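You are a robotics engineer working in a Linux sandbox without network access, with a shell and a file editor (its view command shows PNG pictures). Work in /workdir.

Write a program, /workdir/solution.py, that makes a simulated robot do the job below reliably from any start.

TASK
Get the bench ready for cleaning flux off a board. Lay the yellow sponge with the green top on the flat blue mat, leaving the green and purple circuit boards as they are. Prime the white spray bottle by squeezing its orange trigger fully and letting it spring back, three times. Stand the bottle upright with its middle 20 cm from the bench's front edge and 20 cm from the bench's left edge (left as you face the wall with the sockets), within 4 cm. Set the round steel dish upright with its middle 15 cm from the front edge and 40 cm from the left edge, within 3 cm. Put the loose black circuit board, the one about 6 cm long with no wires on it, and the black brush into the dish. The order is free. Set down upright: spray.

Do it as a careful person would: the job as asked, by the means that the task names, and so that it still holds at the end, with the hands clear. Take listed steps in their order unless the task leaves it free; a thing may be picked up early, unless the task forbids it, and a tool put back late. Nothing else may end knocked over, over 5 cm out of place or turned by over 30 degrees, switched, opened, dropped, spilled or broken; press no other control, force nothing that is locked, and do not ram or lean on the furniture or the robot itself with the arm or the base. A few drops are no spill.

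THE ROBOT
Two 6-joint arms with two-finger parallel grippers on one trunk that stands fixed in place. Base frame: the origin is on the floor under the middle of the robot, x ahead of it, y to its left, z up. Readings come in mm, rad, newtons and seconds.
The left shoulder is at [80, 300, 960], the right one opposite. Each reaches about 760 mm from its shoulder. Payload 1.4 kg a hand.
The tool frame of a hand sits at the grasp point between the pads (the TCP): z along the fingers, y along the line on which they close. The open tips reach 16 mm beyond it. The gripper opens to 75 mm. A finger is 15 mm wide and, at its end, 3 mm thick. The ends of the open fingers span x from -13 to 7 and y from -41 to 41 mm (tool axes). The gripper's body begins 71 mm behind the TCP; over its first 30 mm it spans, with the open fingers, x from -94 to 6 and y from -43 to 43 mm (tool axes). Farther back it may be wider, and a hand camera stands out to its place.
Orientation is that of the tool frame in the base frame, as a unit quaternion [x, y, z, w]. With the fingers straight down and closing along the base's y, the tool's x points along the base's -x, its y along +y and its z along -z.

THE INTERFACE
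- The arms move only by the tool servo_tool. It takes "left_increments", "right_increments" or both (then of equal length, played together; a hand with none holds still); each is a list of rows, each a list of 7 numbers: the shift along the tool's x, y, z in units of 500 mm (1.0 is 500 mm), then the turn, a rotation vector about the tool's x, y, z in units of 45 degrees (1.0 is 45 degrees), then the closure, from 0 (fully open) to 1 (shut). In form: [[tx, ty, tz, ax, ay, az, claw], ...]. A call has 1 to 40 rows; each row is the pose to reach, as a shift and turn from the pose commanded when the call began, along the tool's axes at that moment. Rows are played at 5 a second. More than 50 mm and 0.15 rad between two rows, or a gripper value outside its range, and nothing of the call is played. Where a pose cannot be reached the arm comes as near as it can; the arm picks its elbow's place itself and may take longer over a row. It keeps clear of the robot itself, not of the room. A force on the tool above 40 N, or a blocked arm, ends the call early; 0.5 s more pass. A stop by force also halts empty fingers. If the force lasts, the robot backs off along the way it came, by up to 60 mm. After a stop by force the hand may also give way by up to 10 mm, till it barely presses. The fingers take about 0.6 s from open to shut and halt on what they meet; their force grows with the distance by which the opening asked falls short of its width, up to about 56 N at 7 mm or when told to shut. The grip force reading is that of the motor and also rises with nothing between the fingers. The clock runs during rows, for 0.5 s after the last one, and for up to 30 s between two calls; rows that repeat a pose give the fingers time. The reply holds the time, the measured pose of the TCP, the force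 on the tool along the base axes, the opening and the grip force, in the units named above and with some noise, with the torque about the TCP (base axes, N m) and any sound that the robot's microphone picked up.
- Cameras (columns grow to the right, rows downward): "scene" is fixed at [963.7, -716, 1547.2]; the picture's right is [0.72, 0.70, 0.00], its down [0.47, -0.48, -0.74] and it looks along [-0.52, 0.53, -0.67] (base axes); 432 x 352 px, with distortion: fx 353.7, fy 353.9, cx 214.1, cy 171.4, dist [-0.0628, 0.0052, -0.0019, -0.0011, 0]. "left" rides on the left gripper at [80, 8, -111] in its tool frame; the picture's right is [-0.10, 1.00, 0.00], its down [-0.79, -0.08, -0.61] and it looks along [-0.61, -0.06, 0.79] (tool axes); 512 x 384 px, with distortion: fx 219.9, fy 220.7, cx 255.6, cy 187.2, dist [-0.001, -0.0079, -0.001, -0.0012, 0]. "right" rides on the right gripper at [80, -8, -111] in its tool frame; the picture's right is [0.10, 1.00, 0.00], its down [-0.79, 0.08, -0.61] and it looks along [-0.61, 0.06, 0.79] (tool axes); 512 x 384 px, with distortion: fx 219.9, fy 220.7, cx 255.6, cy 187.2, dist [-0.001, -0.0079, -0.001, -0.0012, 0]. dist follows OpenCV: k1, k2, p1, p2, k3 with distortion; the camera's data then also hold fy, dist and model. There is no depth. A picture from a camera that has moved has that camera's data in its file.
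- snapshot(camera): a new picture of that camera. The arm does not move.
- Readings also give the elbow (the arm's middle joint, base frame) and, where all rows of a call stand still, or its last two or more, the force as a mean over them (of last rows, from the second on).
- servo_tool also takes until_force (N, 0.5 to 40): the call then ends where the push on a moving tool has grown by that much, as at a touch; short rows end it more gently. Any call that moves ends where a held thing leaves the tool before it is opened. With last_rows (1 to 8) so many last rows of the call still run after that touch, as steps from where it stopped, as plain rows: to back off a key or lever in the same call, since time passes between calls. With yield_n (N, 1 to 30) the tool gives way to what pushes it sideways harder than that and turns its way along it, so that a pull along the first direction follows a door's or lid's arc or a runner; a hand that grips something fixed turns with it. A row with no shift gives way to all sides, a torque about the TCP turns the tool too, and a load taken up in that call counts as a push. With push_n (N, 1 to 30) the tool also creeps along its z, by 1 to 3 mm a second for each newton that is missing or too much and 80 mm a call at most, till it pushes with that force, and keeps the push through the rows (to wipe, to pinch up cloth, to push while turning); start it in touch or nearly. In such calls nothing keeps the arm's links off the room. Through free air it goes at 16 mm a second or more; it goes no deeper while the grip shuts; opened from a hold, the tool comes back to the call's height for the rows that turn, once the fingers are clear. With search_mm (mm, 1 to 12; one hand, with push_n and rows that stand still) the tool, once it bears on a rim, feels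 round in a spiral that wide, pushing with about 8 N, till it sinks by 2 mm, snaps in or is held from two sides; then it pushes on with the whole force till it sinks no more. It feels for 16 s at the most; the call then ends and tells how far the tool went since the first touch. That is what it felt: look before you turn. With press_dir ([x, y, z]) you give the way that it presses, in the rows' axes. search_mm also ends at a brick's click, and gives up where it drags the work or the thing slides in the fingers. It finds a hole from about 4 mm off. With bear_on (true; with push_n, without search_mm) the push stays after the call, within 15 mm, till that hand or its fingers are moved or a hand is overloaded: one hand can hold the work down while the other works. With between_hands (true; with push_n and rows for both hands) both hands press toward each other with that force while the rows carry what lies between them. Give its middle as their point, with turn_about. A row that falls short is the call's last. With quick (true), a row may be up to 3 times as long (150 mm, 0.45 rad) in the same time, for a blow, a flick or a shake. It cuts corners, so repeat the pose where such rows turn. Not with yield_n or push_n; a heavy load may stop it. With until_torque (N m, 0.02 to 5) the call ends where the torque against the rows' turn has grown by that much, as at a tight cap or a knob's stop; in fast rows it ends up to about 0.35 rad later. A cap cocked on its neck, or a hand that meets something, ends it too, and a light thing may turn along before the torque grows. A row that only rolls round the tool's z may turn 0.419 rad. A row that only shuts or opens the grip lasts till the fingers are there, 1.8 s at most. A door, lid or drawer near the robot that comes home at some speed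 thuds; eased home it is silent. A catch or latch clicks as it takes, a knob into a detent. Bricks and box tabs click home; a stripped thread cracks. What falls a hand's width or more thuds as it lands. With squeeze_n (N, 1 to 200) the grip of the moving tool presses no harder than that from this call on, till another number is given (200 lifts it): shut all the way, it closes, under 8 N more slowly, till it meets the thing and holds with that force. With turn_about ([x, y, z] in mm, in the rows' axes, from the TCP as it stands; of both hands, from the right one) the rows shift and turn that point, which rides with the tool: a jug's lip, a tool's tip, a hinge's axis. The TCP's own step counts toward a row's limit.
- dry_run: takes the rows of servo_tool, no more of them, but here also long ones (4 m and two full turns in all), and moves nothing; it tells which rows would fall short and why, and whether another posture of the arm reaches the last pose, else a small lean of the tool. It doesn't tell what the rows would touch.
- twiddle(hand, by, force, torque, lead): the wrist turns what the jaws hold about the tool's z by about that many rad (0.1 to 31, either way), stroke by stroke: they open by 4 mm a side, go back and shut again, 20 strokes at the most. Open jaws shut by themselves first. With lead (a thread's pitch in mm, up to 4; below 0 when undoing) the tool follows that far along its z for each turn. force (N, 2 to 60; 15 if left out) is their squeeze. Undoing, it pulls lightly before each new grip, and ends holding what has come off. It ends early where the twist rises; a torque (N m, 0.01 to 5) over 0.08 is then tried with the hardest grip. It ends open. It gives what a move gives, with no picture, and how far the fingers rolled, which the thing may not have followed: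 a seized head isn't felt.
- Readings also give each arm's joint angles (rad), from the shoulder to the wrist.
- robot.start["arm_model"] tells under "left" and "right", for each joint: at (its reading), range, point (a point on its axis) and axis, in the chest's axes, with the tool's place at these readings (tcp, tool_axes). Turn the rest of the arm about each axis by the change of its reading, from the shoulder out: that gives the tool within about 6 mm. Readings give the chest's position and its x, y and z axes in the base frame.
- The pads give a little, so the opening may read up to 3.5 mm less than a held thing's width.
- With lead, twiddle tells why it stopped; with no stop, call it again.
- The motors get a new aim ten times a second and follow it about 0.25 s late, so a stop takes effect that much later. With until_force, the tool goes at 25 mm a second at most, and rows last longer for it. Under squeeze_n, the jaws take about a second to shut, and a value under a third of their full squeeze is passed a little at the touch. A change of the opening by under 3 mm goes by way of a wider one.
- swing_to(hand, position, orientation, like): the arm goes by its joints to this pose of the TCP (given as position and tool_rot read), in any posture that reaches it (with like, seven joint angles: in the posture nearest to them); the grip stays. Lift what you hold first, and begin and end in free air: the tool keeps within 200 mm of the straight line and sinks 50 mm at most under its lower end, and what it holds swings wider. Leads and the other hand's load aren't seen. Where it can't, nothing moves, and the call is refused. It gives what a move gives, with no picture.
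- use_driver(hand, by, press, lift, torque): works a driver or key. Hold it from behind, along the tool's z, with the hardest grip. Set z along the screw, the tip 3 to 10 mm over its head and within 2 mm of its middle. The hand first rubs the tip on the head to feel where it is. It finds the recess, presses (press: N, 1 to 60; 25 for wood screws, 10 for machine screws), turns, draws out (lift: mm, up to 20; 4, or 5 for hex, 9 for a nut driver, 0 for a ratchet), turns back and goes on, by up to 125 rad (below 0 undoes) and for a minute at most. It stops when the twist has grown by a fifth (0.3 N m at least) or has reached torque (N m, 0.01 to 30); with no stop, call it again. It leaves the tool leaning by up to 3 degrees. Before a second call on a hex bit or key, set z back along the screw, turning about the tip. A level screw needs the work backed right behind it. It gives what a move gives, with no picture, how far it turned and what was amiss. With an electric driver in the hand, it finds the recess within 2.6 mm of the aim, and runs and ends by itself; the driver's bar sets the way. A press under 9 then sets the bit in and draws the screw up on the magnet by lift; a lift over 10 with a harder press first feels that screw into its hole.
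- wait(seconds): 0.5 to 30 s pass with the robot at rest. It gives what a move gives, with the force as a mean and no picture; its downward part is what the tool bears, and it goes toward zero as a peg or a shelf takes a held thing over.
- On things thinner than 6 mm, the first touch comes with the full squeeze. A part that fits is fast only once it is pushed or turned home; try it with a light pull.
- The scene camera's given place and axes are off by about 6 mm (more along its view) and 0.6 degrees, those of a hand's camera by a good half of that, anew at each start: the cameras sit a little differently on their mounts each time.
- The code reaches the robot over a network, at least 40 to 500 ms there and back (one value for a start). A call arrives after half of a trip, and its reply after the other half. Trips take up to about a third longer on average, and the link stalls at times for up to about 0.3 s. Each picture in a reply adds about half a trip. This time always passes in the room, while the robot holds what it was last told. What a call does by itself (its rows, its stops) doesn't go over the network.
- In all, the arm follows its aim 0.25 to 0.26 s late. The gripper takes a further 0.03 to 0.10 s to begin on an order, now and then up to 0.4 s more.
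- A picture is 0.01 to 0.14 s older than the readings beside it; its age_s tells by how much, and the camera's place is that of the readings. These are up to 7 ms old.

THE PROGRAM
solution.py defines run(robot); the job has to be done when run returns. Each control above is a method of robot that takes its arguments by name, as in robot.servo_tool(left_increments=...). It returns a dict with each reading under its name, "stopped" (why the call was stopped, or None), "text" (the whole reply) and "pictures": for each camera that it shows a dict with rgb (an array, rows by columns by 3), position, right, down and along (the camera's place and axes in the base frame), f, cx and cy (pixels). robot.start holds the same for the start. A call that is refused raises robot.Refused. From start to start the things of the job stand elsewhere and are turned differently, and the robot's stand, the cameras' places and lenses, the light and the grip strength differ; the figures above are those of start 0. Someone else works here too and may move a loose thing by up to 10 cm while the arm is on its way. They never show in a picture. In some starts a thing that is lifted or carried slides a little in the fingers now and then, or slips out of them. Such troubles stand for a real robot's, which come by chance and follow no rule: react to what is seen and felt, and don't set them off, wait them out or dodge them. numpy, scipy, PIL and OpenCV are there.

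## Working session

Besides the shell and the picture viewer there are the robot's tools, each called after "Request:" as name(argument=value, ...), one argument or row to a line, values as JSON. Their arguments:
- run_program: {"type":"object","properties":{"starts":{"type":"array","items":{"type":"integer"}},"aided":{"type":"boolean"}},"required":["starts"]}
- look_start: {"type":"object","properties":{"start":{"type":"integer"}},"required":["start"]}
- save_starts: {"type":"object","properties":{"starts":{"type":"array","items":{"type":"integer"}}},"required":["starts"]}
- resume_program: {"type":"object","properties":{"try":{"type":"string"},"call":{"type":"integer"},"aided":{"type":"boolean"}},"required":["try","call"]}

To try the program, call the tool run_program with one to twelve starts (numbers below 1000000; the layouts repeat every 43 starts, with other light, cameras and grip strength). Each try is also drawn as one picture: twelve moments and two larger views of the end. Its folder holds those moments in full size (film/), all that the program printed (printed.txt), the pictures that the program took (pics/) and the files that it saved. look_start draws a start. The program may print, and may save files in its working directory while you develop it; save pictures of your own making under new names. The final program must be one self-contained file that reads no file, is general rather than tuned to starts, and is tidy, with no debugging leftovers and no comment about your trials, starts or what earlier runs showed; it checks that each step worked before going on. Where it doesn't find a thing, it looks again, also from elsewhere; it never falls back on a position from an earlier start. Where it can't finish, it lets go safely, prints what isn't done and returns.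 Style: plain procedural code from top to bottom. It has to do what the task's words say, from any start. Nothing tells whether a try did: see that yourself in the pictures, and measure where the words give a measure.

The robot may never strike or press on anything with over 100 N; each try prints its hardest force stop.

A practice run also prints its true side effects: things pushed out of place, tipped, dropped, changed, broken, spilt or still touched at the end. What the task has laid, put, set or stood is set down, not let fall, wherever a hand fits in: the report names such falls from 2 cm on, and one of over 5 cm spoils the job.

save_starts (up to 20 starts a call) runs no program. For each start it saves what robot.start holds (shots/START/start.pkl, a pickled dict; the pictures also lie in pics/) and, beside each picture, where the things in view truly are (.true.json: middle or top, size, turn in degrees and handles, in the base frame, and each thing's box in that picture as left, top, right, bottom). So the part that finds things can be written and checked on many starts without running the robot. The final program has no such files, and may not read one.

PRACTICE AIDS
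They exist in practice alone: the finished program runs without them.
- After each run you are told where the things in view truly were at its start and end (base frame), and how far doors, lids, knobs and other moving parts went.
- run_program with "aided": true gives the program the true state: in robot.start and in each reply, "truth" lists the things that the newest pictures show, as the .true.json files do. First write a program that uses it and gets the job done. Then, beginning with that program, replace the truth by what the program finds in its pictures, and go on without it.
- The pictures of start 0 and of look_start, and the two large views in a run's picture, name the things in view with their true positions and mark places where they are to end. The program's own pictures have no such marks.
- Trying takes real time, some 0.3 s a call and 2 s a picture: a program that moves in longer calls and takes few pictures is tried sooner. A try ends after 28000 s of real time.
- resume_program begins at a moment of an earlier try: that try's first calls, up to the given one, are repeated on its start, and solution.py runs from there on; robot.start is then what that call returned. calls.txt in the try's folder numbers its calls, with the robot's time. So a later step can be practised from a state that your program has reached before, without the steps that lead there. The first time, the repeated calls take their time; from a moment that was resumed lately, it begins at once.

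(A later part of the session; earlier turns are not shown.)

```bash
cd /workdir; cat src/50* src/60*
```

```text
# ---------------------------------------------------------------- finding things


def prism(outline, width):
    """A convex part from its side outline (along, height) and its width."""
    return np.array([(x, side * width / 2, BENCH + z) for x, z in outline for side in (-1, 1)], float)


def block(x0, x1, width, z0, z1):
    return prism([(x0, z0), (x1, z0), (x1, z1), (x0, z1)], width)


def drum(radius, z0, z1):
    return np.vstack([radius * heading(np.arange(12) * np.pi / 6) + (BENCH + z) * UP for z in (z0, z1)])


# Each thing as convex parts, with whether each shows the thing's colour (0.5: it may); then its length, width and height from above.
MODELS = {
    "bottle": ([(drum(16, 163, 183), 1), (drum(10.5, 183, 196), 1), (block(45, 58, 16, 209, 225), 1),
                (prism([(33, 202), (40, 203), (47, 178), (40, 177)], 13), 1), (prism([(40, 177), (47, 178), (45, 157), (39, 157)], 13), 1),
                (prism([(-33, 212), (-26, 222), (5, 224), (5, 196), (-18, 194)], 22), 0), (prism([(5, 224), (44, 226), (44, 208), (5, 196)], 22), 0),
                (prism([(-38, 184), (-33, 212), (-18, 194)], 20), 0), (drum(13, 138, 163), 0)], 36, 36, 173),
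    "sponge": ([(block(-47, 47, 54, 25, 32), 1), (block(-42, 42, 64, 25, 32), 1)], 94, 64, 30),
    "board": ([(block(-26, 26, 28, 8.5, 11), 1), (block(-26, 26, 28, -4, 8), 0.5)], 52, 29, 9),
    "brush": ([(prism([(-68, 0), (-68, 5), (66, 21), (67, 16)], 10), 1), (prism([(37, 0), (68, 2), (66, 21), (35, 17)], 11), 1)], 136, 14, 10),
    "green": ([(block(-35, 35, 46, 4, 7), 1)], 70, 46, 6),
    "purple": ([(block(-22, 22, 32, 4, 6), 1)], 44, 32, 6)}
SURE = {"bottle": 0.62, "sponge": 0.8, "board": 0.6, "brush": 0.62, "green": 0.7, "purple": 0.6, "dish": 0.4}
RIM, RIM_TOP, FLOOR, FLOOR_TOP = 74.3, BENCH + 42, 65.5, BENCH + 10
HULLS = {"bottle": [drum(42, 0, 95), np.vstack([drum(42, 80, 95), drum(17, 140, 195)]), block(-40, 60, 24, 182, 226)], "dish": [drum(77, 0, 43)],
         "sponge": [block(-48, 48, 66, 0, 34)], "brush": [block(-70, 70, 14, 0, 20)], "board": [block(-27, 27, 30, 0, 13)],
         "green": [block(-37, 37, 50, 4, 8)], "purple": [block(-24, 24, 36, 4, 7)]}
# What may hide a thing, or be taken for it.
HIDDEN_BY = {"bottle": [], "purple": ["bottle"], "green": ["bottle"], "sponge": ["bottle", "green"], "dish": ["bottle"],
             "brush": ["bottle", "sponge", "dish"], "board": ["bottle", "green", "purple", "sponge", "dish", "brush"]}


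def ramp(values, low, high):
    return np.clip((values - low) / (high - low), 0, 1)


def colours_of(name, view):
    """How much each pixel shows the colour of a thing, from 0 to 1; for a hand's camera, as it may look in various lights."""
    rgb, close = view["rgb"], view["name"] != "scene"
    hue, saturation, value = hue_of(rgb)
    pale = rgb[(saturation < 0.35) & (value > 60) & (value < 240)]
    hue, saturation, value = hue_of(rgb * (pale.mean() / pale.mean(0)) if len(pale) > 500 else rgb)
    if name in IN_DISH:
        size = 2 * int(view["K"][0, 0] * (35 / 160 if close else 35 / 800)) + 1
        around = cv2.morphologyEx(cv2.blur(value, (3, 3)), cv2.MORPH_CLOSE, np.ones((size, size), np.uint8))
        levels = [(0.25, 0.18), (0.35, 0.26), (0.5, 0.38), (0.66, 0.52)] if close else [(0.55, 0.33)]
        return [ramp(value / (around + 1), *level) * ramp(saturation * value, 45, 25) for level in levels]
    middle, spread, least = {"bottle": (31, 13, 0.4), "sponge": (130, 35, 0.15), "green": (135, 35, 0.15), "purple": (270, 35, 0.15)}[name]
    plain = ramp(np.abs(hue - middle), spread + 6, spread) * ramp(saturation, least, 1.7 * least) * ramp(value, 10, 22)
    if name == "bottle" and close:
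        glaring = ramp(rgb[..., 0], 235, 248) * ramp(np.abs(hue - 42), 28, 22) * ramp(saturation, 0.15, 0.3)
        return [plain, np.maximum(plain, glaring)]
    return [plain]


def filled(image, size):
    """The image with its gaps up to this size closed."""
    padded = np.pad(image.astype(np.float32), size)
    return cv2.morphologyEx(padded, cv2.MORPH_CLOSE, cv2.getStructuringElement(cv2.MORPH_ELLIPSE, (size, size)))[size:-size, size:-size]


def speckled(view, pose):
    """How much a board's top shows bright parts among dark ones, from 0 to 1."""
    x, y = grid(np.linspace(-21, 21, 29), np.linspace(-9, 9, 13))
    gray = np.log(sample(view["rgb"], project(view, placed(np.c_[x, y, 0 * x + BENCH + 11], pose))).mean(-1) + 10)
    return ramp(np.percentile(gray, 90) - np.percentile(gray, 15), 0.2, 0.7)


def placed(points, pose, lift=0.0):
    return points @ turn(2, pose[2]).T + [pose[0], pose[1], lift]


def without(view, names):
    """The view with these things marked as hiding what lies behind them."""
    covered = view["covered"].astype(np.uint8)
    for name in names:
        for hull in HULLS[name] if name in S["things"] else []:
            pixels = project(view, placed(hull, S["things"][name], IN_DISH[name] if in_dish(name) else 0.0))
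            if np.abs(pixels).max() < 3000:
                cv2.fillConvexPoly(covered, cv2.convexHull(np.round(pixels).astype(np.int32)), 1)
    return dict(view, covered=covered > 0)


def matcher(name, view, colour, near):
    """A function that tells how well the thing covers its colour in the picture (0 to 1), at a pose close to this one.

    A fourth number in the pose lifts the thing.
    """
    parts = MODELS[name][0]
    lift = MAT_TOP - BENCH if name in ("sponge", "board", "brush") and on_mat(near) else 0.0
    around = placed(np.vstack([part for part, _ in parts]), near, lift)
    around = project(view, np.vstack([around + 16 * way for way in heading(np.arange(8) * np.pi / 4)]
                                     + [placed(drum(60, 157, 225), near)] * (name == "bottle")))
    corner, step = around.min(0), np.sqrt(np.prod(np.ptp(around, axis=0))) / 130 + 1e-3
    columns, rows = np.clip(np.ptp(around, axis=0) / step, 8, 500).astype(int)
    pixels = corner + step * np.stack(np.meshgrid(np.arange(columns), np.arange(rows)), -1)
    window = cv2.fillConvexPoly(np.zeros((rows, columns), np.uint8), cv2.convexHull(((around - corner) / step).astype(np.int32)), 1)
    seen = window * in_sight(view, pixels)
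    shown = sample(colour, pixels) * seen
    if name == "board":
        shown = filled(shown, 31) * seen
    blur = max(0.7 / step, 1.0)

    def match(pose):
        canvas = np.zeros((rows, columns), np.uint8)
        solids = [(placed(part, pose, lift + pose[3:].sum()), shade) for part, shade in parts]
        for points, shade in sorted(solids, key=lambda solid: -np.linalg.norm(solid[0].mean(0) - view["place"])):
            hull = cv2.convexHull(np.round(16 * (project(view, points) - corner) / step).clip(-30000, 30000).astype(np.int32))
            cv2.fillConvexPoly(canvas, hull, int(2 * shade), cv2.LINE_8, 4)
        drawn = cv2.GaussianBlur((canvas == 2).astype(np.float32), (0, 0), blur)
        whole, drawn, counted = (drawn ** 2).sum(), drawn * seen * (canvas != 1), shown * (canvas != 1)
        return 2 * (drawn * counted).sum() / (max((drawn ** 2).sum(), 0.7 * whole) + (counted ** 2).sum() + 1)

    return match


def rim_matcher(view):
    """As matcher, for the dish: how sharply its rim and the edge of its floor stand out."""
    gray = cv2.GaussianBlur(np.log(view["rgb"].mean(2) + 15), (0, 0), 0.7)
    slope = np.stack([cv2.Sobel(gray, cv2.CV_32F, 1, 0) / 8, cv2.Sobel(gray, cv2.CV_32F, 0, 1) / 8])
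    slope /= np.hypot(*slope) + 0.04
    turned = [cv2.GaussianBlur(image, (0, 0), 0.7) for image in (slope[0] ** 2 - slope[1] ** 2, 2 * slope[0] * slope[1])]
    ring = heading(np.arange(60) * np.pi / 30)

    def match(pose):
        total = 0.0
        for radius, z, weight in ((RIM, RIM_TOP, 0.65), (FLOOR, FLOOR_TOP, 0.35)):
            pixels = project(view, pose[..., None, :] * [1, 1, 0] + radius * ring + z * UP)
            tangent = np.roll(pixels, 1, -2) - np.roll(pixels, -1, -2)
            angle = 2 * np.arctan2(tangent[..., 1], tangent[..., 0])
            seen = in_sight(view, pixels)
            across = -np.cos(angle) * sample(turned[0], pixels) - np.sin(angle) * sample(turned[1], pixels)
            total += weight * (np.sign(across) * np.sqrt(np.abs(across)) * seen).sum(-1) / np.maximum(seen.sum(-1), 40)
        return total

    return match


def polish(match, pose, reach):
    """The pose near this one that matches best, and its match."""
    simplex = np.vstack([pose, pose + reach * np.diag([1, 1, 0.03, 1][:len(pose)])])
    options = {"initial_simplex": simplex, "xatol": 0.1, "fatol": 1e-3, "maxfev": 40 * len(pose)}
    best = minimize(lambda x: -match(x), pose, method="Nelder-Mead", options=options)
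    return best.x, -best.fun


def on_mat(pose, margin=0.0):
    return "mat" in S and (np.abs((pose[:2] - S["mat"][:2]) @ turn(2, S["mat"][2])[:2, :2]) < MAT_SIZE / 2 - margin).all()


def work_area(places):
    """Which places lie on the free part of the bench."""
    if "bench" not in S:
        return np.ones(places.shape[:-1], bool)
    back, left = np.moveaxis((places[..., :2] - S["bench"][:2]) @ turn(2, S["bench"][2])[:2, :2], -1, 0)
    return (back > 10) & (back < 430) & ((left < -12) | (not S["calibrated"]))


def peaks(score, count, apart):
    found = []
    for _ in range(count):
        row, column = np.unravel_index(score.argmax(), score.shape)
        found.append((row, column))
        score = score.copy()
        score[max(row - apart, 0):row + apart, max(column - apart, 0):column + apart] = -1
    return found


def guesses(name, view, colour, low, high):
    """Rough poses at which a patch of the thing's colour and size lies."""
    _, length, width, height = MODELS[name]
    flat, seen, places = top_view(dict(view, rgb=colour), BENCH + height, np.subtract(low, 90), np.add(high, 90), 3.0)
    flat = filled(flat * seen, 9 if name == "board" else 1)
    offsets = np.stack(np.meshgrid(*[np.arange(-81, 82, 3.0)] * 2, indexing="ij"), -1)
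    yaws = np.arange(1 if name == "bottle" else 18) * np.pi / 18
    scores = []
    for yaw in yaws:
        out = (np.abs(offsets @ turn(2, yaw)[:2, :2]) - [length / 2, width / 2]).max(-1)
        inner, outer = (out < 0).astype(np.float32), (out < 12).astype(np.float32)
        scores.append(2 * cv2.filter2D(flat, -1, inner) / (inner.sum() + cv2.filter2D(flat, -1, outer)))
    best = np.max(scores, 0) * work_area(places) * ((places[..., :2] >= low) & (places[..., :2] <= high)).all(-1)
    return [np.r_[places[at][:2], yaws[np.argmax(scores, 0)[at]]] for at in peaks(best, 6, 10) if best[at] > max(0.25, 0.7 * best.max())]


def prepared(name, view):
    """Pairs of the view without what hides the thing, and the thing's colour in it."""
    return [(without(dict(view, covered=view["covered"] & (colour < 0.5 if name == "bottle" else True)), HIDDEN_BY[name]), colour)
            for colour in colours_of(name, view)]


def locate(name, view, near=None, within=130.0):
    """The poses (x, y, yaw) at which one picture shows a thing, each with how well it matches, the best first."""
    low, high = ((250, -750), (850, 600)) if near is None else (near[:2] - within, near[:2] + within)
    found = []
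    if name == "dish":
        match = rim_matcher(without(view, HIDDEN_BY[name]))
        poses = np.stack(np.meshgrid(np.arange(low[0], high[0], 3.0), np.arange(low[1], high[1], 3.0), [0.0], indexing="ij"), -1)[:, :, 0]
        score = np.array([match(row) for row in poses]) * work_area(poses)
        found = [polish(match, poses[at], 2.0) for at in peaks(score, 4, 3)]
    for view, colour in prepared(name, view) if name != "dish" else []:
        for guess in guesses(name, view, colour, low, high):
            match = matcher(name, view, colour, guess)
            turns = {"bottle": np.arange(8) * np.pi / 4, "brush": [0, np.pi]}.get(name, [0])
            tries = sorted([guess + [0, 0, angle] for angle in turns], key=match)[-3:]
            pose = max([polish(match, pose, 6.0) for pose in tries], key=lambda entry: entry[1])[0]
            pose, score = polish(matcher(name, view, colour, pose), pose, 2.0)
            found.append((pose, score * (speckled(view, pose) if name == "board" else 1.0)))
    return sorted([entry for entry in found if entry[1] > SURE[name]], key=lambda entry: -entry[1])


def fit_bottle(views, pose, across):
    """The bottle's pose from several views at once, and its match in the last, which alone sets its place across the hand."""
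    start = np.r_[pose, 0]
    matches = [max([matcher("bottle", *pair, pose) for pair in prepared("bottle", view)], key=lambda match: polish(match, start, 6.0)[1])
               for view in views]

    def together(x):
        return np.mean([match(x) for match in matches]) - np.sum(((x - start) / [70, 70, 3, 50]) ** 2)

    fitted = polish(together, polish(together, start, 6.0)[0], 3.0)[0]
    best = max([fitted + step * np.r_[across, 0] for step in np.arange(-12, 12.1, 0.5)], key=matches[-1])
    return best[:3], matches[-1](best)


def refit_bottle(view, pose):
    """The bottle's pose from one view between the fingers, and its match."""
    start, fits = np.r_[pose, 0], []
    for pair in prepared("bottle", view):
        match = matcher("bottle", *pair, pose)
        fits.append(polish(lambda x: match(x) - np.sum(((x - start) / [70, 70, 3, 15]) ** 2), start, 5.0))
    fitted, score = max(fits, key=lambda fit: fit[1])
    return fitted[:3], score


def locate_in_dish(name, view):
    """The best pose for the board (a patch of fine detail) or the brush (a dark bar) in the dish, and its match."""
    middle = S["things"]["dish"][:2]
    rgb, seen, _ = top_view(view, BENCH + IN_DISH[name] + 9, middle - 90, middle + 90, 1.0)
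    gray = np.log(rgb.mean(2) + 10).astype(np.float32)
    x, y, yaw = grid(np.arange(-48, 49, 3.0), np.arange(-48, 49, 3.0), np.arange(36) * np.pi / 36)
    poses = np.c_[x, y, yaw][np.hypot(x, y) < (48 if name == "board" else 25)]

    def under(image, along, across):
        points = np.c_[along, across] @ np.swapaxes(turn(2, poses[:, 2])[:, :2, :2], 1, 2) + poses[:, None, :2] + 90
        return sample(image * seen, points[..., ::-1])

    if name == "board":
        detail = ramp(np.sqrt(np.abs(cv2.cornerMinEigenVal(gray, 5))), 0.015, 0.05)
        score = under(detail, *grid(np.linspace(-24, 24, 9), np.linspace(-13, 13, 6))).mean(1)
    else:
        along = np.linspace(-48, 48, 25)
        one, bar, other = [under(gray, along, 0 * along + across) for across in (-10, 0, 10)]
        score = (ramp(np.minimum(one, other) - bar, 0.08, 0.3) * (bar > 0)).mean(1) - np.hypot(*poses.T[:2]) / 500
    return poses[score.argmax()] + np.r_[middle, 0], score.max()
# ---------------------------------------------------------------- looking from close by


def viewpoints(name, spot, rather):
    """Hands and joint angles from which a hand's camera sees a thing at this spot well, the best first."""
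    found = []
    for hand in SIDE:
        place, axes = S["mount"][hand]
        sight = axes @ [0, -0.42, 1] / np.hypot(0.42, 1)
        distances = [270, 310] if name in ("dish", "brush") else [200, 230, 270, 320]
        swing, tilt, distance = grid(np.arange(-1.2, 1.3, 0.2), np.arange(-0.2, 1.2, 0.1), distances)
        azimuth = np.arctan2(*(spot - foot(hand))[1::-1]) + swing
        R = aim(azimuth, tilt)
        eye = spot - distance[:, None] * (R @ sight)
        q, room = solve(hand, eye - R @ place, R)
        cost = 0.3 * np.abs(swing) + distance / 200 + np.abs(tilt - (0.8 if name == "bottle" else 0.0)) - (hand == rather)
        if name == "bottle" and name in S["things"]:
            cost += 0.7 * np.abs(np.cos(azimuth - S["things"][name][2]))
        usable = (room > 10) & ~cramped(q) & (clearance(hand, q) > (60 if name == "bottle" else 35))
        found += [(cost[k], hand, q[k]) for k in np.flatnonzero(usable) if name == "bottle" or not hidden(eye[k], spot[None])]
    return [entry[1:] for entry in sorted(found, key=lambda entry: entry[0])]


def close_views(name, spot, count, rather=None):
    """Pictures of a spot, taken one after the other from places well apart."""
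    choices = viewpoints(name, np.r_[spot[:2], BENCH + (185 if name == "bottle" else 15)], rather)
    for _ in range(count):
        if not choices:
            break
        hand, q = choices[0]
        choices = [(other, angles) for other, angles in choices if other != hand or np.abs(angles - q).max() > 0.6]
        if park(other_hand(hand)) and travel(hand, q):
            yield look(hand)


def other_hand(hand):
    return "left" if hand == "right" else "right"


def apart(a, b):
    """How far two poses are from each other; a turn counts by how far it moves a point 40 mm from the middle."""
    return np.hypot(np.linalg.norm((a - b)[:2]), 40 * wrap(a[2] - b[2]))


def note(name, pose):
    """Notes where a thing is now. What lies in the dish goes with it."""
    for other in contents() if name == "dish" else []:
        S["things"][other] = S["things"][other] + (pose - S["things"][name]) * [1, 1, 0]
    S["things"][name] = pose
    S["seen close"].discard(name)


def keep(name, pose, view):
    """Notes a sighting. One from afar does not replace one from close by that it bears out."""
    S["seen"].add(name)
    before = S["things"].get(name)
    if view["name"] == "scene" and name in S["seen close"] and np.linalg.norm((pose - before)[:2]) < 12:
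        return
    if before is not None and name != "bottle":  # the others are handled the same both ways round
        pose = np.r_[pose[:2], before[2] + (name != "dish") * wrap(pose[2] - before[2], np.pi)]
    note(name, pose)
    if view["name"] != "scene" and name != "dish":
        S["seen close"].add(name)


def spot_in(name, view, anywhere=False, within=130.0):
    """Looks for a thing in a picture, first where it was last seen. Tells whether it is there."""
    if name in MOVABLE:
        areas = [(S["things"][name], within)] if name in S["things"] else []
        areas += [(None, 0)] * anywhere
    else:
        areas = [(S["mat"], 110)]
    empty = [pose for other, pose in S["empty"] if other == name and view["name"] == "scene"]
    for near, reach in areas:
        for pose, _ in locate(name, view, near, reach):
            if all(np.linalg.norm((pose - other)[:2]) > 15 for other in empty):
                keep(name, pose, view)
                return True
    return False


def confirm(name):
    """Looks with the hands' cameras where a thing was last seen. If it is not there, the scene camera is not believed there again."""
    pose = S["things"][name]
    if any(spot_in(name, view) for view in close_views(name, pose, 3)):
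        return True
    S["empty"].append((name, pose))
    S["seen"].discard(name)
    return False


def search(name):
    """Looks for a thing with the hands' cameras: where it was last seen, then all along the bench. Tells whether it is found."""
    spots = [(S["things"][name], 2)] if name in S["things"] else []
    if name in MOVABLE:
        spots += [(on_bench(back, right), 1) for back in (130, 300) for right in range(100, 1000, 200)]
    else:
        spots += [(S["mat"], 2)]
    return any(spot_in(name, view, True) for spot, count in spots for view in close_views(name, spot, count))


def look_into_dish():
    """Looks in the dish for the brush and the board, unless they have been seen elsewhere."""
    for view in close_views("dish", S["things"]["dish"], 3):
        for name in [name for name in ("brush", "board") if name not in S["seen"]]:
            pose, score = locate_in_dish(name, view)
            report("in dish", name, score)  # debug
            if score > 0.65:
                keep(name, pose, view)
        if S["seen"] >= set(IN_DISH):
            break
```

```bash
cd /workdir; cat src/70*
```

```text
# ---------------------------------------------------------------- planning

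PINCH, TIP = np.array([2.0, 0.0, 10.0]), np.array([6.7, 0.0, 16.0])
TILTS = [0.0, 0.2, 0.4, 0.55, 0.7, 0.8, 0.87]
HANG = {"bottle": 13.0, "dish": 10.0}  # how much lower a heavy thing may hang than the readings tell


def grip_table(spots, heights, R, width, opening, cost, skew=0.0):
    """Grips that pinch at these spots, with the fingertips this high above the bench."""
    p = spots - R @ PINCH
    p[:, 2] = BENCH + heights - (R @ TIP)[:, 2]
    return [dict(zip(("p", "R", "width", "opening", "cost", "skew"), values))
            for values in zip(p, R, *[np.broadcast_to(column, len(p)) for column in (width, opening, cost, skew)])]


def grips(name):
    """The ways to hold a thing, in its own frame. A skew grip turns the thing by that much as the fingers shut."""
    if name == "sponge":
        azimuth, tilt, back = grid([0, np.pi], TILTS, [0, 12, 24])
        return grip_table(-back[:, None] * heading(azimuth), 13, aim(azimuth, tilt), 64, OPEN, tilt + (back / 18) ** 2)
    if name == "board":
        side, tilt, back, skew = grid(range(4), TILTS, [-2, 6, 14], [0, -0.2, 0.2, -0.4, 0.4])
        across = side % 2 == 0
        cost = tilt + np.where(across, (back / 12) ** 2, 0.5 + (back / 5) ** 2) + 3 * np.abs(skew) * np.where(across, 1, 2)
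        return grip_table(-back[:, None] * heading(side * np.pi / 2), 2.5, aim(side * np.pi / 2, tilt), np.where(across, 29, 52),
                          np.where(across, 52 + 30 * np.abs(skew), OPEN), cost, skew)
    if name == "brush":
        azimuth, tilt, along, skew = grid([0, np.pi], TILTS, [0, -18, 18], [0, -0.25, 0.25, -0.5, 0.5])
        return grip_table(along[:, None] * heading(0 * along), 2.5, aim(azimuth, tilt), 9, 40 + 30 * np.abs(skew),
                          tilt + np.abs(along) / 25 + 3 * np.abs(skew), skew)
    if name == "dish":
        angle, side, tilt = grid(np.arange(24) * np.pi / 12, [-1, 1], TILTS[:5])
        R = turn(2, angle) @ turn(1, 0.3) @ aim(side * np.pi / 2, tilt)
        return grip_table(69.5 * heading(angle), 20, R, 3, 36, tilt)
    azimuth, tilt, skew = grid([0, np.pi], [0.6, 0.8, 1.0, 1.2, 1.4], [0, -0.22, 0.22, -0.45, 0.45])
    head = [dict(p=(BENCH + 208) * UP, R=aim(a, t), width=22, opening=OPEN, cost=1.5 * (t - 0.6) + 2.5 * abs(k), skew=k)
            for a, t, k in zip(azimuth, tilt, skew) if abs(k) < 0.3 or a == 0 or t < 0.9]
    side, lean, tilt = grid([-1, 1], [-0.15, 0, 0.15], [1.35, 1.5])
    return head + [dict(p=(BENCH + 156) * UP - 5 * R[:, 2], R=R, width=31, opening=47, cost=2.8 + abs(k), skew=0)
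                   for R, k in zip(aim(side * (np.pi / 2 - lean), tilt), lean)]


def trigger_grips():
    """The ways to have one finger before the trigger and the other behind the neck, under the head's tail."""
    side, tilt = grid([-1, 1], [1.35, 1.5])
    return [dict(p=[14, 0, BENCH + 149] + 2 * R[:, 2], R=R, width=62, opening=OPEN, cost=3 * (1.5 - t), skew=0)
            for R, t in zip(aim(side * np.pi / 2, tilt), tilt)]


def hand_at(grip, poses, lift=0.0):
    """Where the hand is when it holds a thing at these poses."""
    R = turn(2, poses[..., 2])
    return R @ grip["p"] + poses * [1, 1, 0] + np.multiply.outer(lift, UP), R @ grip["R"]


def as_held(grip, pose):
    """The pose that a thing takes when the fingers shut on it."""
    spot = (grip["p"] + grip["R"] @ PINCH)[:2]
    return np.r_[pose[:2] + (turn(2, pose[2]) - turn(2, pose[2] + grip["skew"]))[:2, :2] @ spot, pose[2] + grip["skew"]]


def way_out(name, R):
    """From a grip to the free air next to it."""
    if name == "bottle":
        return -85 * R[..., 2]
    return 60 * UP - 25 * R[..., 2] * [1, 1, 0]


def reach_room(hand, name, grip, poses, lift, width):
    """Room to reach and clearance from other things for the hand at a thing and on its way in."""
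    p, R = hand_at(grip, poses, lift)
    q, room = solve(hand, np.array([p + share * way_out(name, R) for share in (0, 0.4, 1)]), np.array([R] * 3))
    room = np.where(cramped(q), -1, room).min(0)
    return room, (clearance(hand, q, width, name).min(0) if np.any(room > 0) else room)


def footprint(name):
    """Points on the outline and the underside of a thing."""
    x, y = grid(*[np.arange(-78, 79, 3.0)] * 2)
    points = np.c_[x, y, 0 * x + BENCH]
    depth = -np.min([outside(points, np.zeros(3), shape) for shape in SHAPES[name]], 0)
    return points[(depth >= 0) & (((depth < 3) & ((x + y) % 6 == 0)) | ((x % 18 == 0) & (y % 18 == 0)))]


def spread_out(name, poses, lift):
    """The footprint at each of these poses."""
    return footprint(name) @ np.swapaxes(turn(2, poses[..., 2]), -1, -2) + (poses * [1, 1, 0] + np.multiply.outer(lift, UP))[..., None, :]


def thing_gap(name, poses, lift):
    return gaps(spread_out(name, poses, lift), name, False).min(-1)


def goal_spot(name):
    return on_bench(*{"bottle": (200, 200), "dish": (150, 400)}[name])


def goals(name):
    """Poses at which a thing may be set down for good, the height of the surface there and the cost of each."""
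    if name == "sponge":
        u, v, yaw = grid(np.arange(-124, 125, 4.0), np.arange(-56, 57, 4.0), np.arange(18) * np.pi / 18)
        poses = placed(np.c_[u, v, 0 * u], S["mat"]) + np.outer(yaw + S["mat"][2], UP)
        poses = poses[np.min([outside(poses, S["things"][board], SHAPES[board][0]) for board in ("green", "purple")], 0) > 36]
        x, y = grid(np.linspace(-44, 44, 9), np.linspace(-30, 30, 11))
        under = np.c_[x, y, 0 * x] @ np.swapaxes(turn(2, poses[:, 2]), 1, 2) + poses[:, None] * [1, 1, 0]
        share = ramp(outside(under, S["mat"], (0, *MAT_SIZE / 2, 0)), 3, -3).mean(1)
        poses, share = poses[share > 0.62], share[share > 0.62]
        gap = thing_gap(name, poses, 0.0)
        poses, cost = poses[gap > 4.5], (14 * (1 - share) + 0.3 * np.maximum(9 - gap, 0))[gap > 4.5]
        return np.vstack([poses, poses + np.pi * UP]), MAT_TOP - BENCH, np.r_[cost, cost]
    if name in IN_DISH:
        yaw, side = grid(np.arange(36) * np.pi / 18, [-1, 1] if name == "board" else [0])
        poses = S["things"]["dish"] * [1, 1, 0] + 31 * side[:, None] * heading(yaw + np.pi / 2) + np.outer(yaw, UP)
        other = "brush" if name == "board" else "board"
        if in_dish(other):
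            gap = outside(spread_out(name, poses, 0.0), S["things"][other], SHAPES[other][0]).min(-1)
            return poses, IN_DISH[name], 0.3 * np.maximum(7 - gap, 0)
        toward = np.arctan2(*(S["things"]["dish"] - foot("right"))[1::-1])
        return poses, IN_DISH[name], 1.5 * wrap(yaw - toward, np.pi) ** 2
    angle, off, yaw = grid(np.arange(6) * np.pi / 3, [0, 12], np.arange(24) * np.pi / 12)
    keep = (off > 0) | (angle == 0)
    poses = goal_spot(name) * [1, 1, 0] + off[:, None] * heading(angle) + np.outer(yaw, UP) - 5 * (name == "bottle") * heading(yaw)
    poses, cost = poses[keep], off[keep] / 8
    if name == "bottle" and S["squeezes"] < 3:
        ease = np.max([np.minimum(*reach_room(hand, name, grip, poses, 0.0, OPEN)) for hand in SIDE for grip in trigger_grips()], 0)
        toward = np.arctan2(*(goal_spot(name) - foot("left"))[1::-1])
        cost += 5 * (ease < 12) + wrap(poses[:, 2] - toward - np.pi / 2, np.pi) ** 2 + 0.3 * (np.sin(poses[:, 2]) < 0)
        cost += 1.5 * (np.cos(poses[:, 2] - np.arctan2(*(goal_spot(name) - S["eye"])[1::-1])) > 0.88)
    cost += 0.3 * np.maximum(8 - outside(spread_out(name, poses, 0.0), S["mat"], (0, *MAT_SIZE / 2, 0)).min(-1), 0)
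    free = thing_gap(name, poses, 0.0) > 8
    return poses[free], 0.0, cost[free]


def spare_spots(name):
    """Free places on the bench where a thing can wait, as goals gives them."""
    back, right, yaw = grid(np.arange(90, 300, 40), np.arange(70, 850, 45), np.arange(12) * np.pi / 6)
    poses = np.array([on_bench(*spot) for spot in zip(back, right)]) * [1, 1, 0] + np.outer(yaw, UP)
    free = (thing_gap(name, poses, 0.0) > 35) & (outside(poses, S["mat"], (0, *MAT_SIZE / 2, 0)) > 75)
    for other in ("bottle", "dish"):
        free &= (other == name) | (np.linalg.norm((poses - goal_spot(other))[:, :2], axis=1) > 150)
    return poses[free], 0.0, np.linalg.norm((poses - S["things"][name])[free, :2], axis=1) / 200


def surface(name):
    """How high above the bench a thing lies."""
    return IN_DISH[name] if in_dish(name) else (MAT_TOP - BENCH) * on_mat(S["things"][name], -10)


def carry_path(hand, name, grip, start, goal):
    """Poses and heights along which a held thing goes to its goal, as low as the things on the way let it; or None."""
    best, hang = (np.inf, None), HANG.get(name, 0.0)
    lifts = np.array([20.0, 29, 38, 48, 58, 70]) + hang
    across = np.cross((goal - start) * [1, 1, 0], UP)
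    across /= np.linalg.norm(across) + 1e-6
    short = wrap(goal[2] - start[2])
    for bow, twist in zip(*grid([0, -90, 90, -180, 180], [short, short - np.copysign(2 * np.pi, short)])):
        share = np.linspace(0, 1, int((np.linalg.norm((goal - start)[:2]) + 2 * abs(bow)) / 20 + abs(twist) / 0.08) + 3)[:, None]
        poses = start + share * np.r_[(goal - start)[:2], twist] + bow * np.sin(np.pi * share) * across
        back = (poses[:, :2] - S["bench"][:2]) @ heading(S["bench"][2])[:2]
        left = (poses[:, :2] - S["bench"][:2]) @ heading(S["bench"][2] + np.pi / 2)[:2]
        if abs(bow) / 6 >= best[0] or back.min() < min(back[0], back[-1], 60) - 1 or left.max() > max(left[0], left[-1], -60) + 1:
            continue
        stack = np.broadcast_to(poses[:, None], (len(poses), len(lifts), 3))
        q, room = solve(hand, *hand_at(grip, stack, lifts))
        if room.max(1).min() < 0:
            continue
        gap = np.minimum(thing_gap(name, stack, lifts - hang), clearance(hand, q, grip["width"], name))
        need = np.minimum(12, np.minimum(gap[0].max() - 1 + 40 * share, gap[-1].max() - 1 + 40 * (1 - share)))
        if not (gap >= need).any(1).all():
            continue
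        least = lifts[(gap >= need).argmax(1)]
        if name in IN_DISH and np.linalg.norm((goal - S["things"]["dish"])[:2]) < 58:
            least[-1] = max(least[-1], 58)
        steps = np.abs(np.subtract.outer(np.arange(len(poses)), np.arange(len(poses))))
        heights = (least - 12 * np.maximum(steps - 1, 0)).max(1)
        q, room = solve(hand, *hand_at(grip, poses, heights))
        cost = heights.max() * (3 if hang else 0.5) + abs(bow) / 6
        if room.min() > 2 and np.abs(np.diff(q, axis=0)).max() < 0.4 and not cramped(q).any() and cost < best[0]:
            best = cost, (poses, heights)
    return best[1]


def strain(room, gap):
    """The cost of working close to the arm's limits or to other things."""
    return np.where((room > 3) & (gap > 1), np.maximum(15 - room, 0) / 8 + np.maximum(14 - gap, 0) / 6, np.inf)


def ease_at(hand, name, grip, poses, level, costs):
    """The cost of setting a thing down, or taking it up, at each of the poses; only the most promising are fully checked."""
    total = costs + strain(solve(hand, *hand_at(grip, poses, level))[1], 99)
    order = np.argsort(total)[:60]
    room, gap = reach_room(hand, name, grip, poses[order], level, min(grip["width"] + 12, OPEN))
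    checked = np.full(len(poses), np.inf)
    checked[order] = total[order] + strain(room + 99 * (room > 3), gap + 8)
    return checked


def taking_cost(name, hand, grip):
    """The cost of bringing a hand to a grip on a thing where it lies. Grips like those that have failed cost more."""
    pose = as_held(grip, S["things"][name])
    p, R = hand_at(grip, pose)
    if solve(hand, p, R)[1] < 0:
        return np.inf
    cost = grip["cost"] + strain(*reach_room(hand, name, grip, pose, surface(name), grip["opening"]))
    cost += 0.8 * sum((name, hand) == miss[:2] and np.linalg.norm(miss[2] - grip["R"]) < 0.4 for miss in S["misses"])
    return cost + 9 * any(name == "dish" and outside(p, S["things"][other], SHAPES[other][0]) < 28 for other in contents())


def plan(name, targets):
    """The best hand, grip and goal for moving a thing to one of the targets; or None."""
    poses, level, costs = targets
    options = []
    for hand in SIDE if len(poses) else []:
        for grip in grips(name):
            start, cost = as_held(grip, S["things"][name]), taking_cost(name, hand, grip)
            if np.isfinite(cost):
                total = cost + ease_at(hand, name, grip, poses, level, costs + 0.15 * np.abs(wrap(poses[:, 2] - start[2])))
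                options += [(total[k], hand, grip, start, poses[k]) for k in np.argsort(total)[:12:4] if np.isfinite(total[k])]
    for cost, hand, grip, start, goal in sorted(options, key=lambda option: option[0])[:40]:
        path = carry_path(hand, name, grip, start, goal)
        if path is not None:
            return {"name": name, "hand": hand, "grip": grip, "goal": goal, "level": level, "path": path, "cost": cost}
    return None


def out_of_the_way(other, move):
    """Targets for a thing at which it does not hinder a planned move."""
    p, R = hand_at(move["grip"], *move["path"])
    p, R = np.vstack([p, p + way_out(move["name"], R)]), np.vstack([R, R])
    p, R, arm = true_chain(move["hand"], solve(move["hand"], p, R)[0])
    swept = np.concatenate([p[:, None] + hand_balls(OPEN)[::3, :3] @ np.swapaxes(R, 1, 2), arm], 1).reshape(-1, 3)
    swept = swept[swept[:, 2] < BENCH + SHAPES[other][-1][4] + 60]
    poses, level, costs = spare_spots(other)
    if other in HANG:
        final = goals(other)
        poses, costs = np.vstack([poses, final[0]]), np.r_[costs + 3, final[2]]
    free = np.array([np.linalg.norm((swept - pose)[:, :2], axis=1).min() > 115 for pose in poses], bool)
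    return poses[free], level, costs[free]


def next_move(name, loose):
    """The move that brings a thing to its goal; else one that takes a loose thing out of its way, or lays it down for a better grip."""
    targets = goals(name)
    loose = [other for other in loose if other != name and other in S["seen"] and not in_dish(other)
             and not (other == "dish" and name in IN_DISH)]
    if not len(targets[0]):
        for other in loose if name in HANG else []:
            if outside(spread_out(other, S["things"][other], 0.0), goal_spot(name), (0, 0, 0, 65 if name == "bottle" else 85)).min() < 0:
                return plan(other, spare_spots(other))
        return None
    direct = plan(name, targets)
    endings = [(grip["cost"] + ease_at(hand, name, grip, *targets).min(), hand, grip) for hand in SIDE for grip in grips(name)
               if name == "sponge" or (direct is None and not grip["skew"])]
    endings = sorted([ending for ending in endings if np.isfinite(ending[0])], key=lambda ending: ending[0])
    enough = min([ending[0] - 4.2 for ending in endings] + [targets[2].min()]) + 6.5 if name == "sponge" else 7.0
    if direct and (direct["cost"] < enough or S["detours"].get(name, 0) > 2):
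        return direct
    S["detours"][name] = S["detours"].get(name, 0) + 1
    for other in loose:
        pose = S["things"].pop(other)
        freed = plan(name, goals(name))
        S["things"][other] = pose
        move = freed and freed["cost"] < enough and plan(other, out_of_the_way(other, freed))
        if move:
            return move
    poses, level, costs = spare_spots(name)
    onward = [cost + ease_at(hand, name, grip, poses, level, costs) for cost, hand, grip in endings[:12] if cost < enough]
    return (onward and plan(name, (poses, level, np.min(onward, 0)))) or direct
```

```bash
cd /workdir; cat src/80* src/90* dev/aid.py dev/tr.sh dev/ed.py
```

```text
# ---------------------------------------------------------------- handling

SQUEEZE = {"sponge": 3.5, "board": 30, "brush": 35, "dish": 200, "bottle": 200}
RELEASE = {"sponge": 11, "board": 12, "brush": 12, "dish": 20, "bottle": 50}  # how much wider than the thing the fingers open
WEIGHT = {"bottle": 1.0, "dish": 0.65}


def lag(hand):
    """How far the hand is from where it is aimed."""
    return hand_pose(hand)[0] - aimed(hand)[0]


def grip_pose(name, grip):
    return hand_at(grip, as_held(grip, S["things"][name]), surface(name))


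def look_again(name, hand, views):
    """Measures a thing from the hand that stands before it. Tells whether it is still where it was."""
    before = S["things"][name]
    views.append(look(hand))
    if name == "bottle":
        across = np.cross(aimed(hand)[1][:, 2], UP)
        pose, score = fit_bottle(views, before, across / np.linalg.norm(across))
        report("fit", pose - before, score)  # debug
        if score > 0.5:
            keep(name, pose, views[-1])
            return apart(pose, before) < 25
    if not spot_in(name, views[-1]):
        report("not seen", name)  # debug
        S["doubt"].add(name)
        return False
    report("hover", name, S["things"][name] - before)  # debug
    return name != "bottle" and apart(S["things"][name], before) < 20


def reach_for(name, hand, grip):
    """Puts the open fingers round a thing, looking at it on the way. If that fails, takes them away again and tells so."""
    views = []
    for view in close_views(name, S["things"][name], 2, hand) if name == "bottle" else []:
        if spot_in(name, view):
            views.append(view)
            break
    p, R = grip_pose(name, grip)
    q, room = solve(hand, p + way_out(name, R), R)
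    if room < 0 or clearance(hand, q) < 0 or not (park(other_hand(hand)) and travel(hand, q)):
        return False
    for share, step in ((0.6, 12), (0, 7)):
        S["tag"] = f"hover {share} {name}"  # debug
        if not look_again(name, hand, views):
            break
        room, gap = reach_room(hand, name, grip, as_held(grip, S["things"][name]), surface(name), grip["opening"])
        if room < -1 or gap < -3:
            report("no room", room, gap)  # debug
            break
        p, R = grip_pose(name, grip)
        if share == 0:
            set_grip(hand, grip["opening"], 1)
        if not straight(hand, p + share * way_out(name, R), R, step) or np.linalg.norm(lag(hand)) > 20:
            report("blocked", lag(hand))  # debug
            break
        settle(hand, 1.5, 3 if share else 2)
        if np.linalg.norm(lag(hand)) > 7:
            report("blocked", lag(hand))  # debug
            break
        if share == 0:
            return True
    back_out(name, hand, aimed(hand)[0] - p)
    return False


def centre_on_bottle(hand, grip):
    """Goes with the bottle's neck between the open fingers, until it leans on neither of them."""
    for _ in range(4):
        pose, score = refit_bottle(look(hand), S["things"]["bottle"])
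        if score < 0.55:
            return
        note("bottle", pose)
        (p, R), (now_p, now_R) = hand_at(grip, pose), hand_pose(hand)
        report("centre", (p - now_p) @ R, Rotation.from_matrix(R.T @ now_R).magnitude(), score)  # debug
        if abs((p - now_p) @ R[:, 1]) < 2.5 and np.linalg.norm(p - now_p) < 5 and Rotation.from_matrix(R.T @ now_R).magnitude() < 0.07:
            return
        straight(hand, p, R if solve(hand, p, R)[1] > 0 else aimed(hand)[1], 4)
        settle(hand, 1.5, 2)


def let_go(name, hand, grip):
    """Hands a thing's weight over to what it stands on, opens the fingers and takes them away."""
    if S[hand]["load"]:
        follow(hand, [S[hand]["aim"]] * 6, load=0.0)
    set_grip(hand, min(grip["width"] + RELEASE[name], grip["opening"]), 2)
    report("opened", lag(hand), S["reply"][hand + "_force"])  # debug
    if name == "bottle" and grip["opening"] < 60:
        centre_on_bottle(hand, grip)
    back_out(name, hand)


def back_out(name, hand, already=0.0):
    """Takes the open fingers away from a thing and opens them fully."""
    p, R = aimed(hand)
    straight(hand, p + way_out(name, R) - already, R, 12)
    set_grip(hand, OPEN, 1)
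    swing(hand, S[hand]["aim"])


def holds(hand, grip):
    """Whether the fingers stand as far apart as the thing makes them; a sponge gives a good deal."""
    least = 36 if grip["width"] > 60 else max(grip["width"] - 6, 1)
    return least < S["reply"][hand + "_grip_width"] < grip["width"] + 6


def held_pose(hand, grip):
    """Where the thing in the hand is."""
    p, R = hand_pose(hand)
    turned = R @ grip["R"].T
    yaw = np.arctan2(turned[1, 0], turned[0, 0])
    return np.r_[(p - turn(2, yaw) @ grip["p"])[:2], yaw]


def carry(hand, grip, poses, heights):
    """Lifts the held thing and takes it along a path, a stretch at a time. Tells whether it arrived."""
    q = solve(hand, *hand_at(grip, poses, heights))[0]
    stops = not straight(hand, *hand_at(grip, poses[0], heights[0]), 8)
    report("  lifted", lag(hand), S["reply"][hand + "_force"])  # debug
    for first in range(1, len(q), 8):
        if holds(hand, grip):
            settle(hand, 5, 3)
        if stops > 2 or not holds(hand, grip) or np.linalg.norm(lag(hand)) > 20:
            return False
        stretch = list(q[first:first + 8])
        stops += not follow(hand, stretch + stretch[-1:])
        carried()  # debug
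    if holds(hand, grip):
        settle(hand, 3, 2)
    return holds(hand, grip) and np.linalg.norm((held_pose(hand, grip) - poses[-1])[:2]) < 25


def over_dish(hand, goal):
    """The goal, put right by a last look at the dish; or None if the dish is not there."""
    before = S["things"]["dish"]
    if not (spot_in("dish", look(hand), within=21) or spot_in("dish", look("scene"))):
        return None
    moved = (S["things"]["dish"] - before) * [1, 1, 0]
    report("dish", moved)  # debug
    return goal + moved if np.linalg.norm(moved) < 25 else None


def lower(name, hand, grip, pose, level):
    """Lowers the held thing until the surface bears it. Tells whether its way down was free."""
    p, R = hand_at(grip, pose, level)
    straight(hand, np.r_[p[:2], aimed(hand)[0][2]], R, 8)
    straight(hand, p + (9 + HANG.get(name, 0)) * UP, R, 8)
    report("above", lag(hand), S["reply"][hand + "_force"])  # debug
    if name in IN_DISH and lag(hand)[2] > 14:
        return False
    settle(hand, 2, 3)
    report("settled", lag(hand), S["reply"][hand + "_force"])  # debug
    straight(hand, p - (0 if name in HANG else 3) * UP, R, 4)
    report("down", lag(hand), S["reply"][hand + "_force"])  # debug
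    return True


def shift(move):
    """Picks a thing up and sets it down as planned; where it can't go there, puts it back. Tells whether it got there."""
    name, hand, grip, goal = move["name"], move["hand"], move["grip"], move["goal"]
    report("move", name, hand, S["things"][name], goal, move["cost"], np.arccos(-grip["R"][2, 2]), grip["width"], move["path"][1].max())  # debug
    if not reach_for(name, hand, grip):
        return False
    start, level = as_held(grip, S["things"][name]), surface(name)
    path = carry_path(hand, name, grip, start, goal)
    if path is not None:
        set_grip(hand, 0, 2, squeeze_n=SQUEEZE[name])
    report("grip", path is not None, S["reply"][hand + "_grip_width"], S["reply"][hand + "_gripper_force"], lag(hand))  # debug
    if path is None or not holds(hand, grip):
        set_grip(hand, grip["opening"], 2)
        back_out(name, hand)
        return False
    if name in WEIGHT:
        S[hand]["load at"] = -(grip["p"] * [1, 1, 0]) @ grip["R"]
        follow(hand, [S[hand]["aim"]] * 6, load=WEIGHT[name])
        report("  borne", lag(hand), S["reply"][hand + "_force"])  # debug
    arrived = carry(hand, grip, *path)
    report("carried", arrived, S["reply"][hand + "_grip_width"], lag(hand))  # debug
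    S["tag"] = "held " + name  # debug
    if arrived and name in IN_DISH and move["level"] > 0:
        goal = over_dish(hand, goal)
    else:  # debug
        look(hand)  # debug
    arrived = arrived and goal is not None and lower(name, hand, grip, goal, move["level"])
    if not arrived and holds(hand, grip):
        here = np.linalg.norm((path[0] - held_pose(hand, grip)) * [1, 1, 0], axis=1).argmin()
        back = carry(hand, grip, path[0][here::-1], path[1][here::-1])
        if holds(hand, grip):
            lower(name, hand, grip, start if back else held_pose(hand, grip), level)
    note(name, held_pose(hand, grip))
    let_go(name, hand, grip)
    S["tag"] = "left " + name  # debug
    if name == "sponge":
        spot_in(name, look(hand), within=30)
    else:  # debug
        look(hand)  # debug
    return arrived


def prime(hand, grip):
    """Squeezes the trigger to its stop and lets it come back, until three strokes are counted. Tells whether they are."""
    report("prime", hand, np.arccos(-grip["R"][2, 2]))  # debug
    if not reach_for("bottle", hand, grip):
        return False
    S["tag"] = "priming"  # debug
    look(hand)  # debug
    while S["squeezes"] < 3:
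        squeezed = set_grip(hand, 0, 5, squeeze_n=32)
        report("trigger", squeezed, S["reply"][hand + "_gripper_force"], trig(), lag(hand))  # debug
        set_grip(hand, min(squeezed + 7, OPEN), 1)
        pushes_back = S["reply"][hand + "_gripper_force"] > 1.5
        report("  half", S["reply"][hand + "_grip_width"], S["reply"][hand + "_gripper_force"], trig())  # debug
        set_grip(hand, OPEN, 5)
        centre_on_bottle(hand, grip)
        report("  open", trig())  # debug
        if not (43 < squeezed < 55 and pushes_back):
            break
        S["squeezes"] += 1
    back_out("bottle", hand)
    S["seen close"].discard("bottle")
    return S["squeezes"] >= 3


# ---------------------------------------------------------------- the job

ROUNDS = 14
JOBS = {"sponge": "laying the sponge on the mat", "bottle": "standing the bottle at its place", "priming": "priming the bottle",
        "dish": "setting the dish at its place", "board": "putting the board into the dish", "brush": "putting the brush into the dish"}


def glance():
    """Parks the arms and notes what the scene camera shows outside the dish. Gives the picture."""
    for hand in SIDE:
        park(hand)
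    S["tag"] = "review"  # debug
    view, settled = look("scene"), contents()
    S["seen"] = set()
    if "sponge" in S["things"] and on_mat(S["things"]["sponge"], -30):  # its green top could pass for a board's
        settled += [name for name in ("green", "purple") if name in S["things"]]
    for name in HIDDEN_BY:
        if name not in settled:
            spot_in(name, view, True)
    check()  # debug
    S["tag"] = "search"  # debug
    if "bottle" not in S["seen"]:
        search("bottle")
    return view


def review():
    """Finds all things anew, with the hands' cameras where the scene camera does not show them."""
    seen_close = set(S["seen close"])
    view = glance()
    for name in sorted((S["doubt"] | (seen_close - S["seen close"])) & S["seen"] & set(MOVABLE)):
        report("confirm", name)  # debug
        confirm(name)
    S["doubt"] = set()
    mat = find_mat(view)
    if mat is not None and np.linalg.norm((mat - S["mat"])[:2]) > 10:
        report("mat", mat - S["mat"])  # debug
        S["mat"] = mat
    if ("dish" in S["seen"] or search("dish")) and not S["seen"] >= set(IN_DISH):
        S["tag"] = "inside"  # debug
        look_into_dish()
    S["tag"] = "search"  # debug
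    for name in HIDDEN_BY:
        if name not in S["seen"] and name not in HANG and (name in MOVABLE or name not in S["things"]):
            report("search", name)  # debug
            if not (in_dish(name) and spot_in(name, view, True)):
                search(name)


def finished(job):
    if job == "priming":
        return S["squeezes"] >= 3
    if job not in S["seen"]:
        return False
    pose = S["things"][job]
    if job in IN_DISH:
        return in_dish(job)
    if job == "sponge":
        boards = [name for name in ("green", "purple") if name in S["things"]]
        return on_mat(pose, 4) and all(outside(spread_out(job, pose, 0.0), S["things"][name], SHAPES[name][0]).min() > -5 for name in boards)
    middle = pose[:2] + 5 * (job == "bottle") * heading(pose[2])[:2]
    return np.linalg.norm(middle - goal_spot(job)[:2]) < (27 if job == "bottle" else 23 if contents() else 18)


def attempt(job, loose, last_resort):
    """Makes one move toward a job, for which the loose things may be shifted. Tells whether there was one to make."""
    name = "bottle" if job == "priming" else job
    needed = {name, *{"sponge": ["green", "purple"], "board": ["dish"], "brush": ["dish"]}.get(job, [])}
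    if name not in S["seen"] or not needed <= set(S["things"]):
        return False
    if job == "priming":
        cost, hand, grip = min([(taking_cost(name, hand, grip), hand, grip) for hand in SIDE for grip in trigger_grips()], key=lambda c: c[0])
        if cost < 4:
            if not prime(hand, grip):
                S["misses"].append((name, hand, grip["R"]))
            return True
        if not last_resort:
            return False
    move = next_move(name, loose)
    if not move:
        return False
    S["urgent"] = job if move["name"] != name else None
    if not shift(move):
        S["misses"].append((move["name"], move["hand"], move["grip"]["R"]))
    return True


def get_bearings():
    """Finds the mat and the bench, and measures the errors of arms and cameras. Tells whether that worked."""
    spot_in("bottle", make_view("scene", S["robot"].start["pictures"]["scene"]), True)
    for hand in ("right", "left"):
        park(hand)
    for seed in range(4):
        view = look("scene")
        mat = find_mat(view)
        front = None if mat is None else find_front(view, mat)
        if front is None:
            continue
        S["mat"], S["bench"] = mat, front
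        glance()
        S["tag"] = "cal"  # debug
        if survey(seed):
            S["seen close"], S["calibrated"] = set(), True
            return True
    return False


def run(robot):
    begin(robot)
    if not get_bearings():
        print("Nothing is done: the mat and the bench's edges could not be made out.")
        return
    for tries_left in range(ROUNDS, -1, -1):
        review()
        jobs = sorted([job for job in JOBS if not finished(job)], key=lambda job: job != S["urgent"])
        unfinished = [name for name in MOVABLE if name in jobs]
        if not (tries_left and (any(attempt(job, unfinished, False) for job in jobs) or any(attempt(job, MOVABLE, True) for job in jobs))):
            break
    for hand in SIDE:
        park(hand)
    print("Not done: " + "; ".join(JOBS[job] for job in jobs) + "." if jobs else "All done.")
    final()  # debug


import pickle
np.set_printoptions(precision=1, suppress=True, linewidth=200)
LOG = []
TRUE = {}
NAMES = {"bottle": "flux remover spray", "dish": "parts dish", "board": "spare controller board", "brush": "flux brush", "sponge": "sponge"}
def look(name):
    r = S["robot"].snapshot(camera=name)
    v = make_view(name, r["pictures"][name])
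    TRUE.clear(); TRUE.update({t["name"]: t for t in r.get("truth") or []})
    LOG.append(dict(tag=S.get("tag"), pic=dict(r["pictures"][name], rgb=cv2.imencode(".png", r["pictures"][name]["rgb"])[1]), name=name, truth=r.get("truth"), reply={k: x for k, x in S["reply"].items() if k not in ("pictures", "text")},
                    state={k: pickle.loads(pickle.dumps(S[k])) for k in ("arm", "scene", "mount", "things", "mat", "bench", "left", "right", "seen", "squeezes") if k in S}))
    return v
def trig():
    return [t["now"] for t in S["reply"].get("truth") or [] if "trigger" in t["name"]]
def report(*a):
    line = " ".join(f"{x:.2f}" if isinstance(x, float) else str(np.array(x)) if isinstance(x, list) else str(x) for x in a)
    open("trace.txt", "a").write(f"{S['reply']['t']:.0f} {line}\n")
def check():
    out = []
    for n, k in NAMES.items():
        if n not in S["seen"]: out.append(n + " unseen")
        if k in TRUE and n in S["things"]:
            t = TRUE[k]; c = np.array(t["centre"][:2]); a = np.radians(t.get("yaw", 0))
            if n == "bottle": c = c + 10 * heading(a)[:2]
            out.append(f"{n} {(S['things'][n][:2] - c).round()} z{t['centre'][2]:.0f} t{t.get('tilt')}")
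    report("check", " | ".join(out))
_run = run
def run(robot):
    try:
        _run(robot)
    finally:
        pickle.dump(LOG, open("log.pkl", "wb"))
        pickle.dump({k: S[k] for k in S if k not in ("robot", "reply", "debug views")}, open("state.pkl", "wb"))
_follow = follow
def follow(hand, path, **options):
    before = joints(hand); a0 = S[hand]["aim"]
    ok = _follow(hand, path, **options)
    st = S[hand]
    open("joints.txt", "a").write(f"{S['reply']['t']:.1f} {hand[0]} n{len(path)} " + " ".join(str((1000 * x).round().astype(int).tolist()).replace(" ", "") for x in (st["aim"], st["aim"] - a0, joints(hand) - before, joints(hand) - st["aim"], st["lead"], st["trim"])) + f" {lag(hand).round(1).tolist()}\n".replace(", ", ","))
    return ok
def carried():
    T = {t["name"]: t for t in S["reply"].get("truth") or []}
    hand = "left" if S["left"]["grip"] > 0.5 else "right"
    out = [f"{n} {np.array(T[k]['centre']).round()} y{T[k].get('yaw')} t{T[k].get('tilt')}" for n, k in NAMES.items() if k in T and np.linalg.norm((T[k]["centre"] - hand_pose(hand)[0])[:2]) < 80]
    report("  seg", lag(hand), S["reply"][hand + "_grip_width"], hand_pose(hand)[0].round(), *out)
def final():
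    S["tag"] = "final"; look("scene"); report("final", S["squeezes"])
for d in /workdir/runs/$(printf %03d $1)_start${2:-*}; do echo "== $d"; grep -Ev "${3:- (in|opened|above) }" $d/trace.txt | cut -c1-${4:-170}; cat $d/printed.txt | tail -n 8; done
def sub(f, a, b, n=1):
    import glob; f=glob.glob(f'/workdir/src/{f}*')[0]
    s=open(f).read(); assert s.count(a)>=1, (f,a); assert n==0 or s.count(a)==n,(f,a,s.count(a)); open(f,'w').write(s.replace(a,b))
def between(f, a, b, new):
    import glob; f=glob.glob(f'/workdir/src/{f}*')[0]
    s=open(f).read(); i=s.index(a); j=s.index(b,i+1) if b else len(s); open(f,'w').write(s[:i]+new+s[j:])
```

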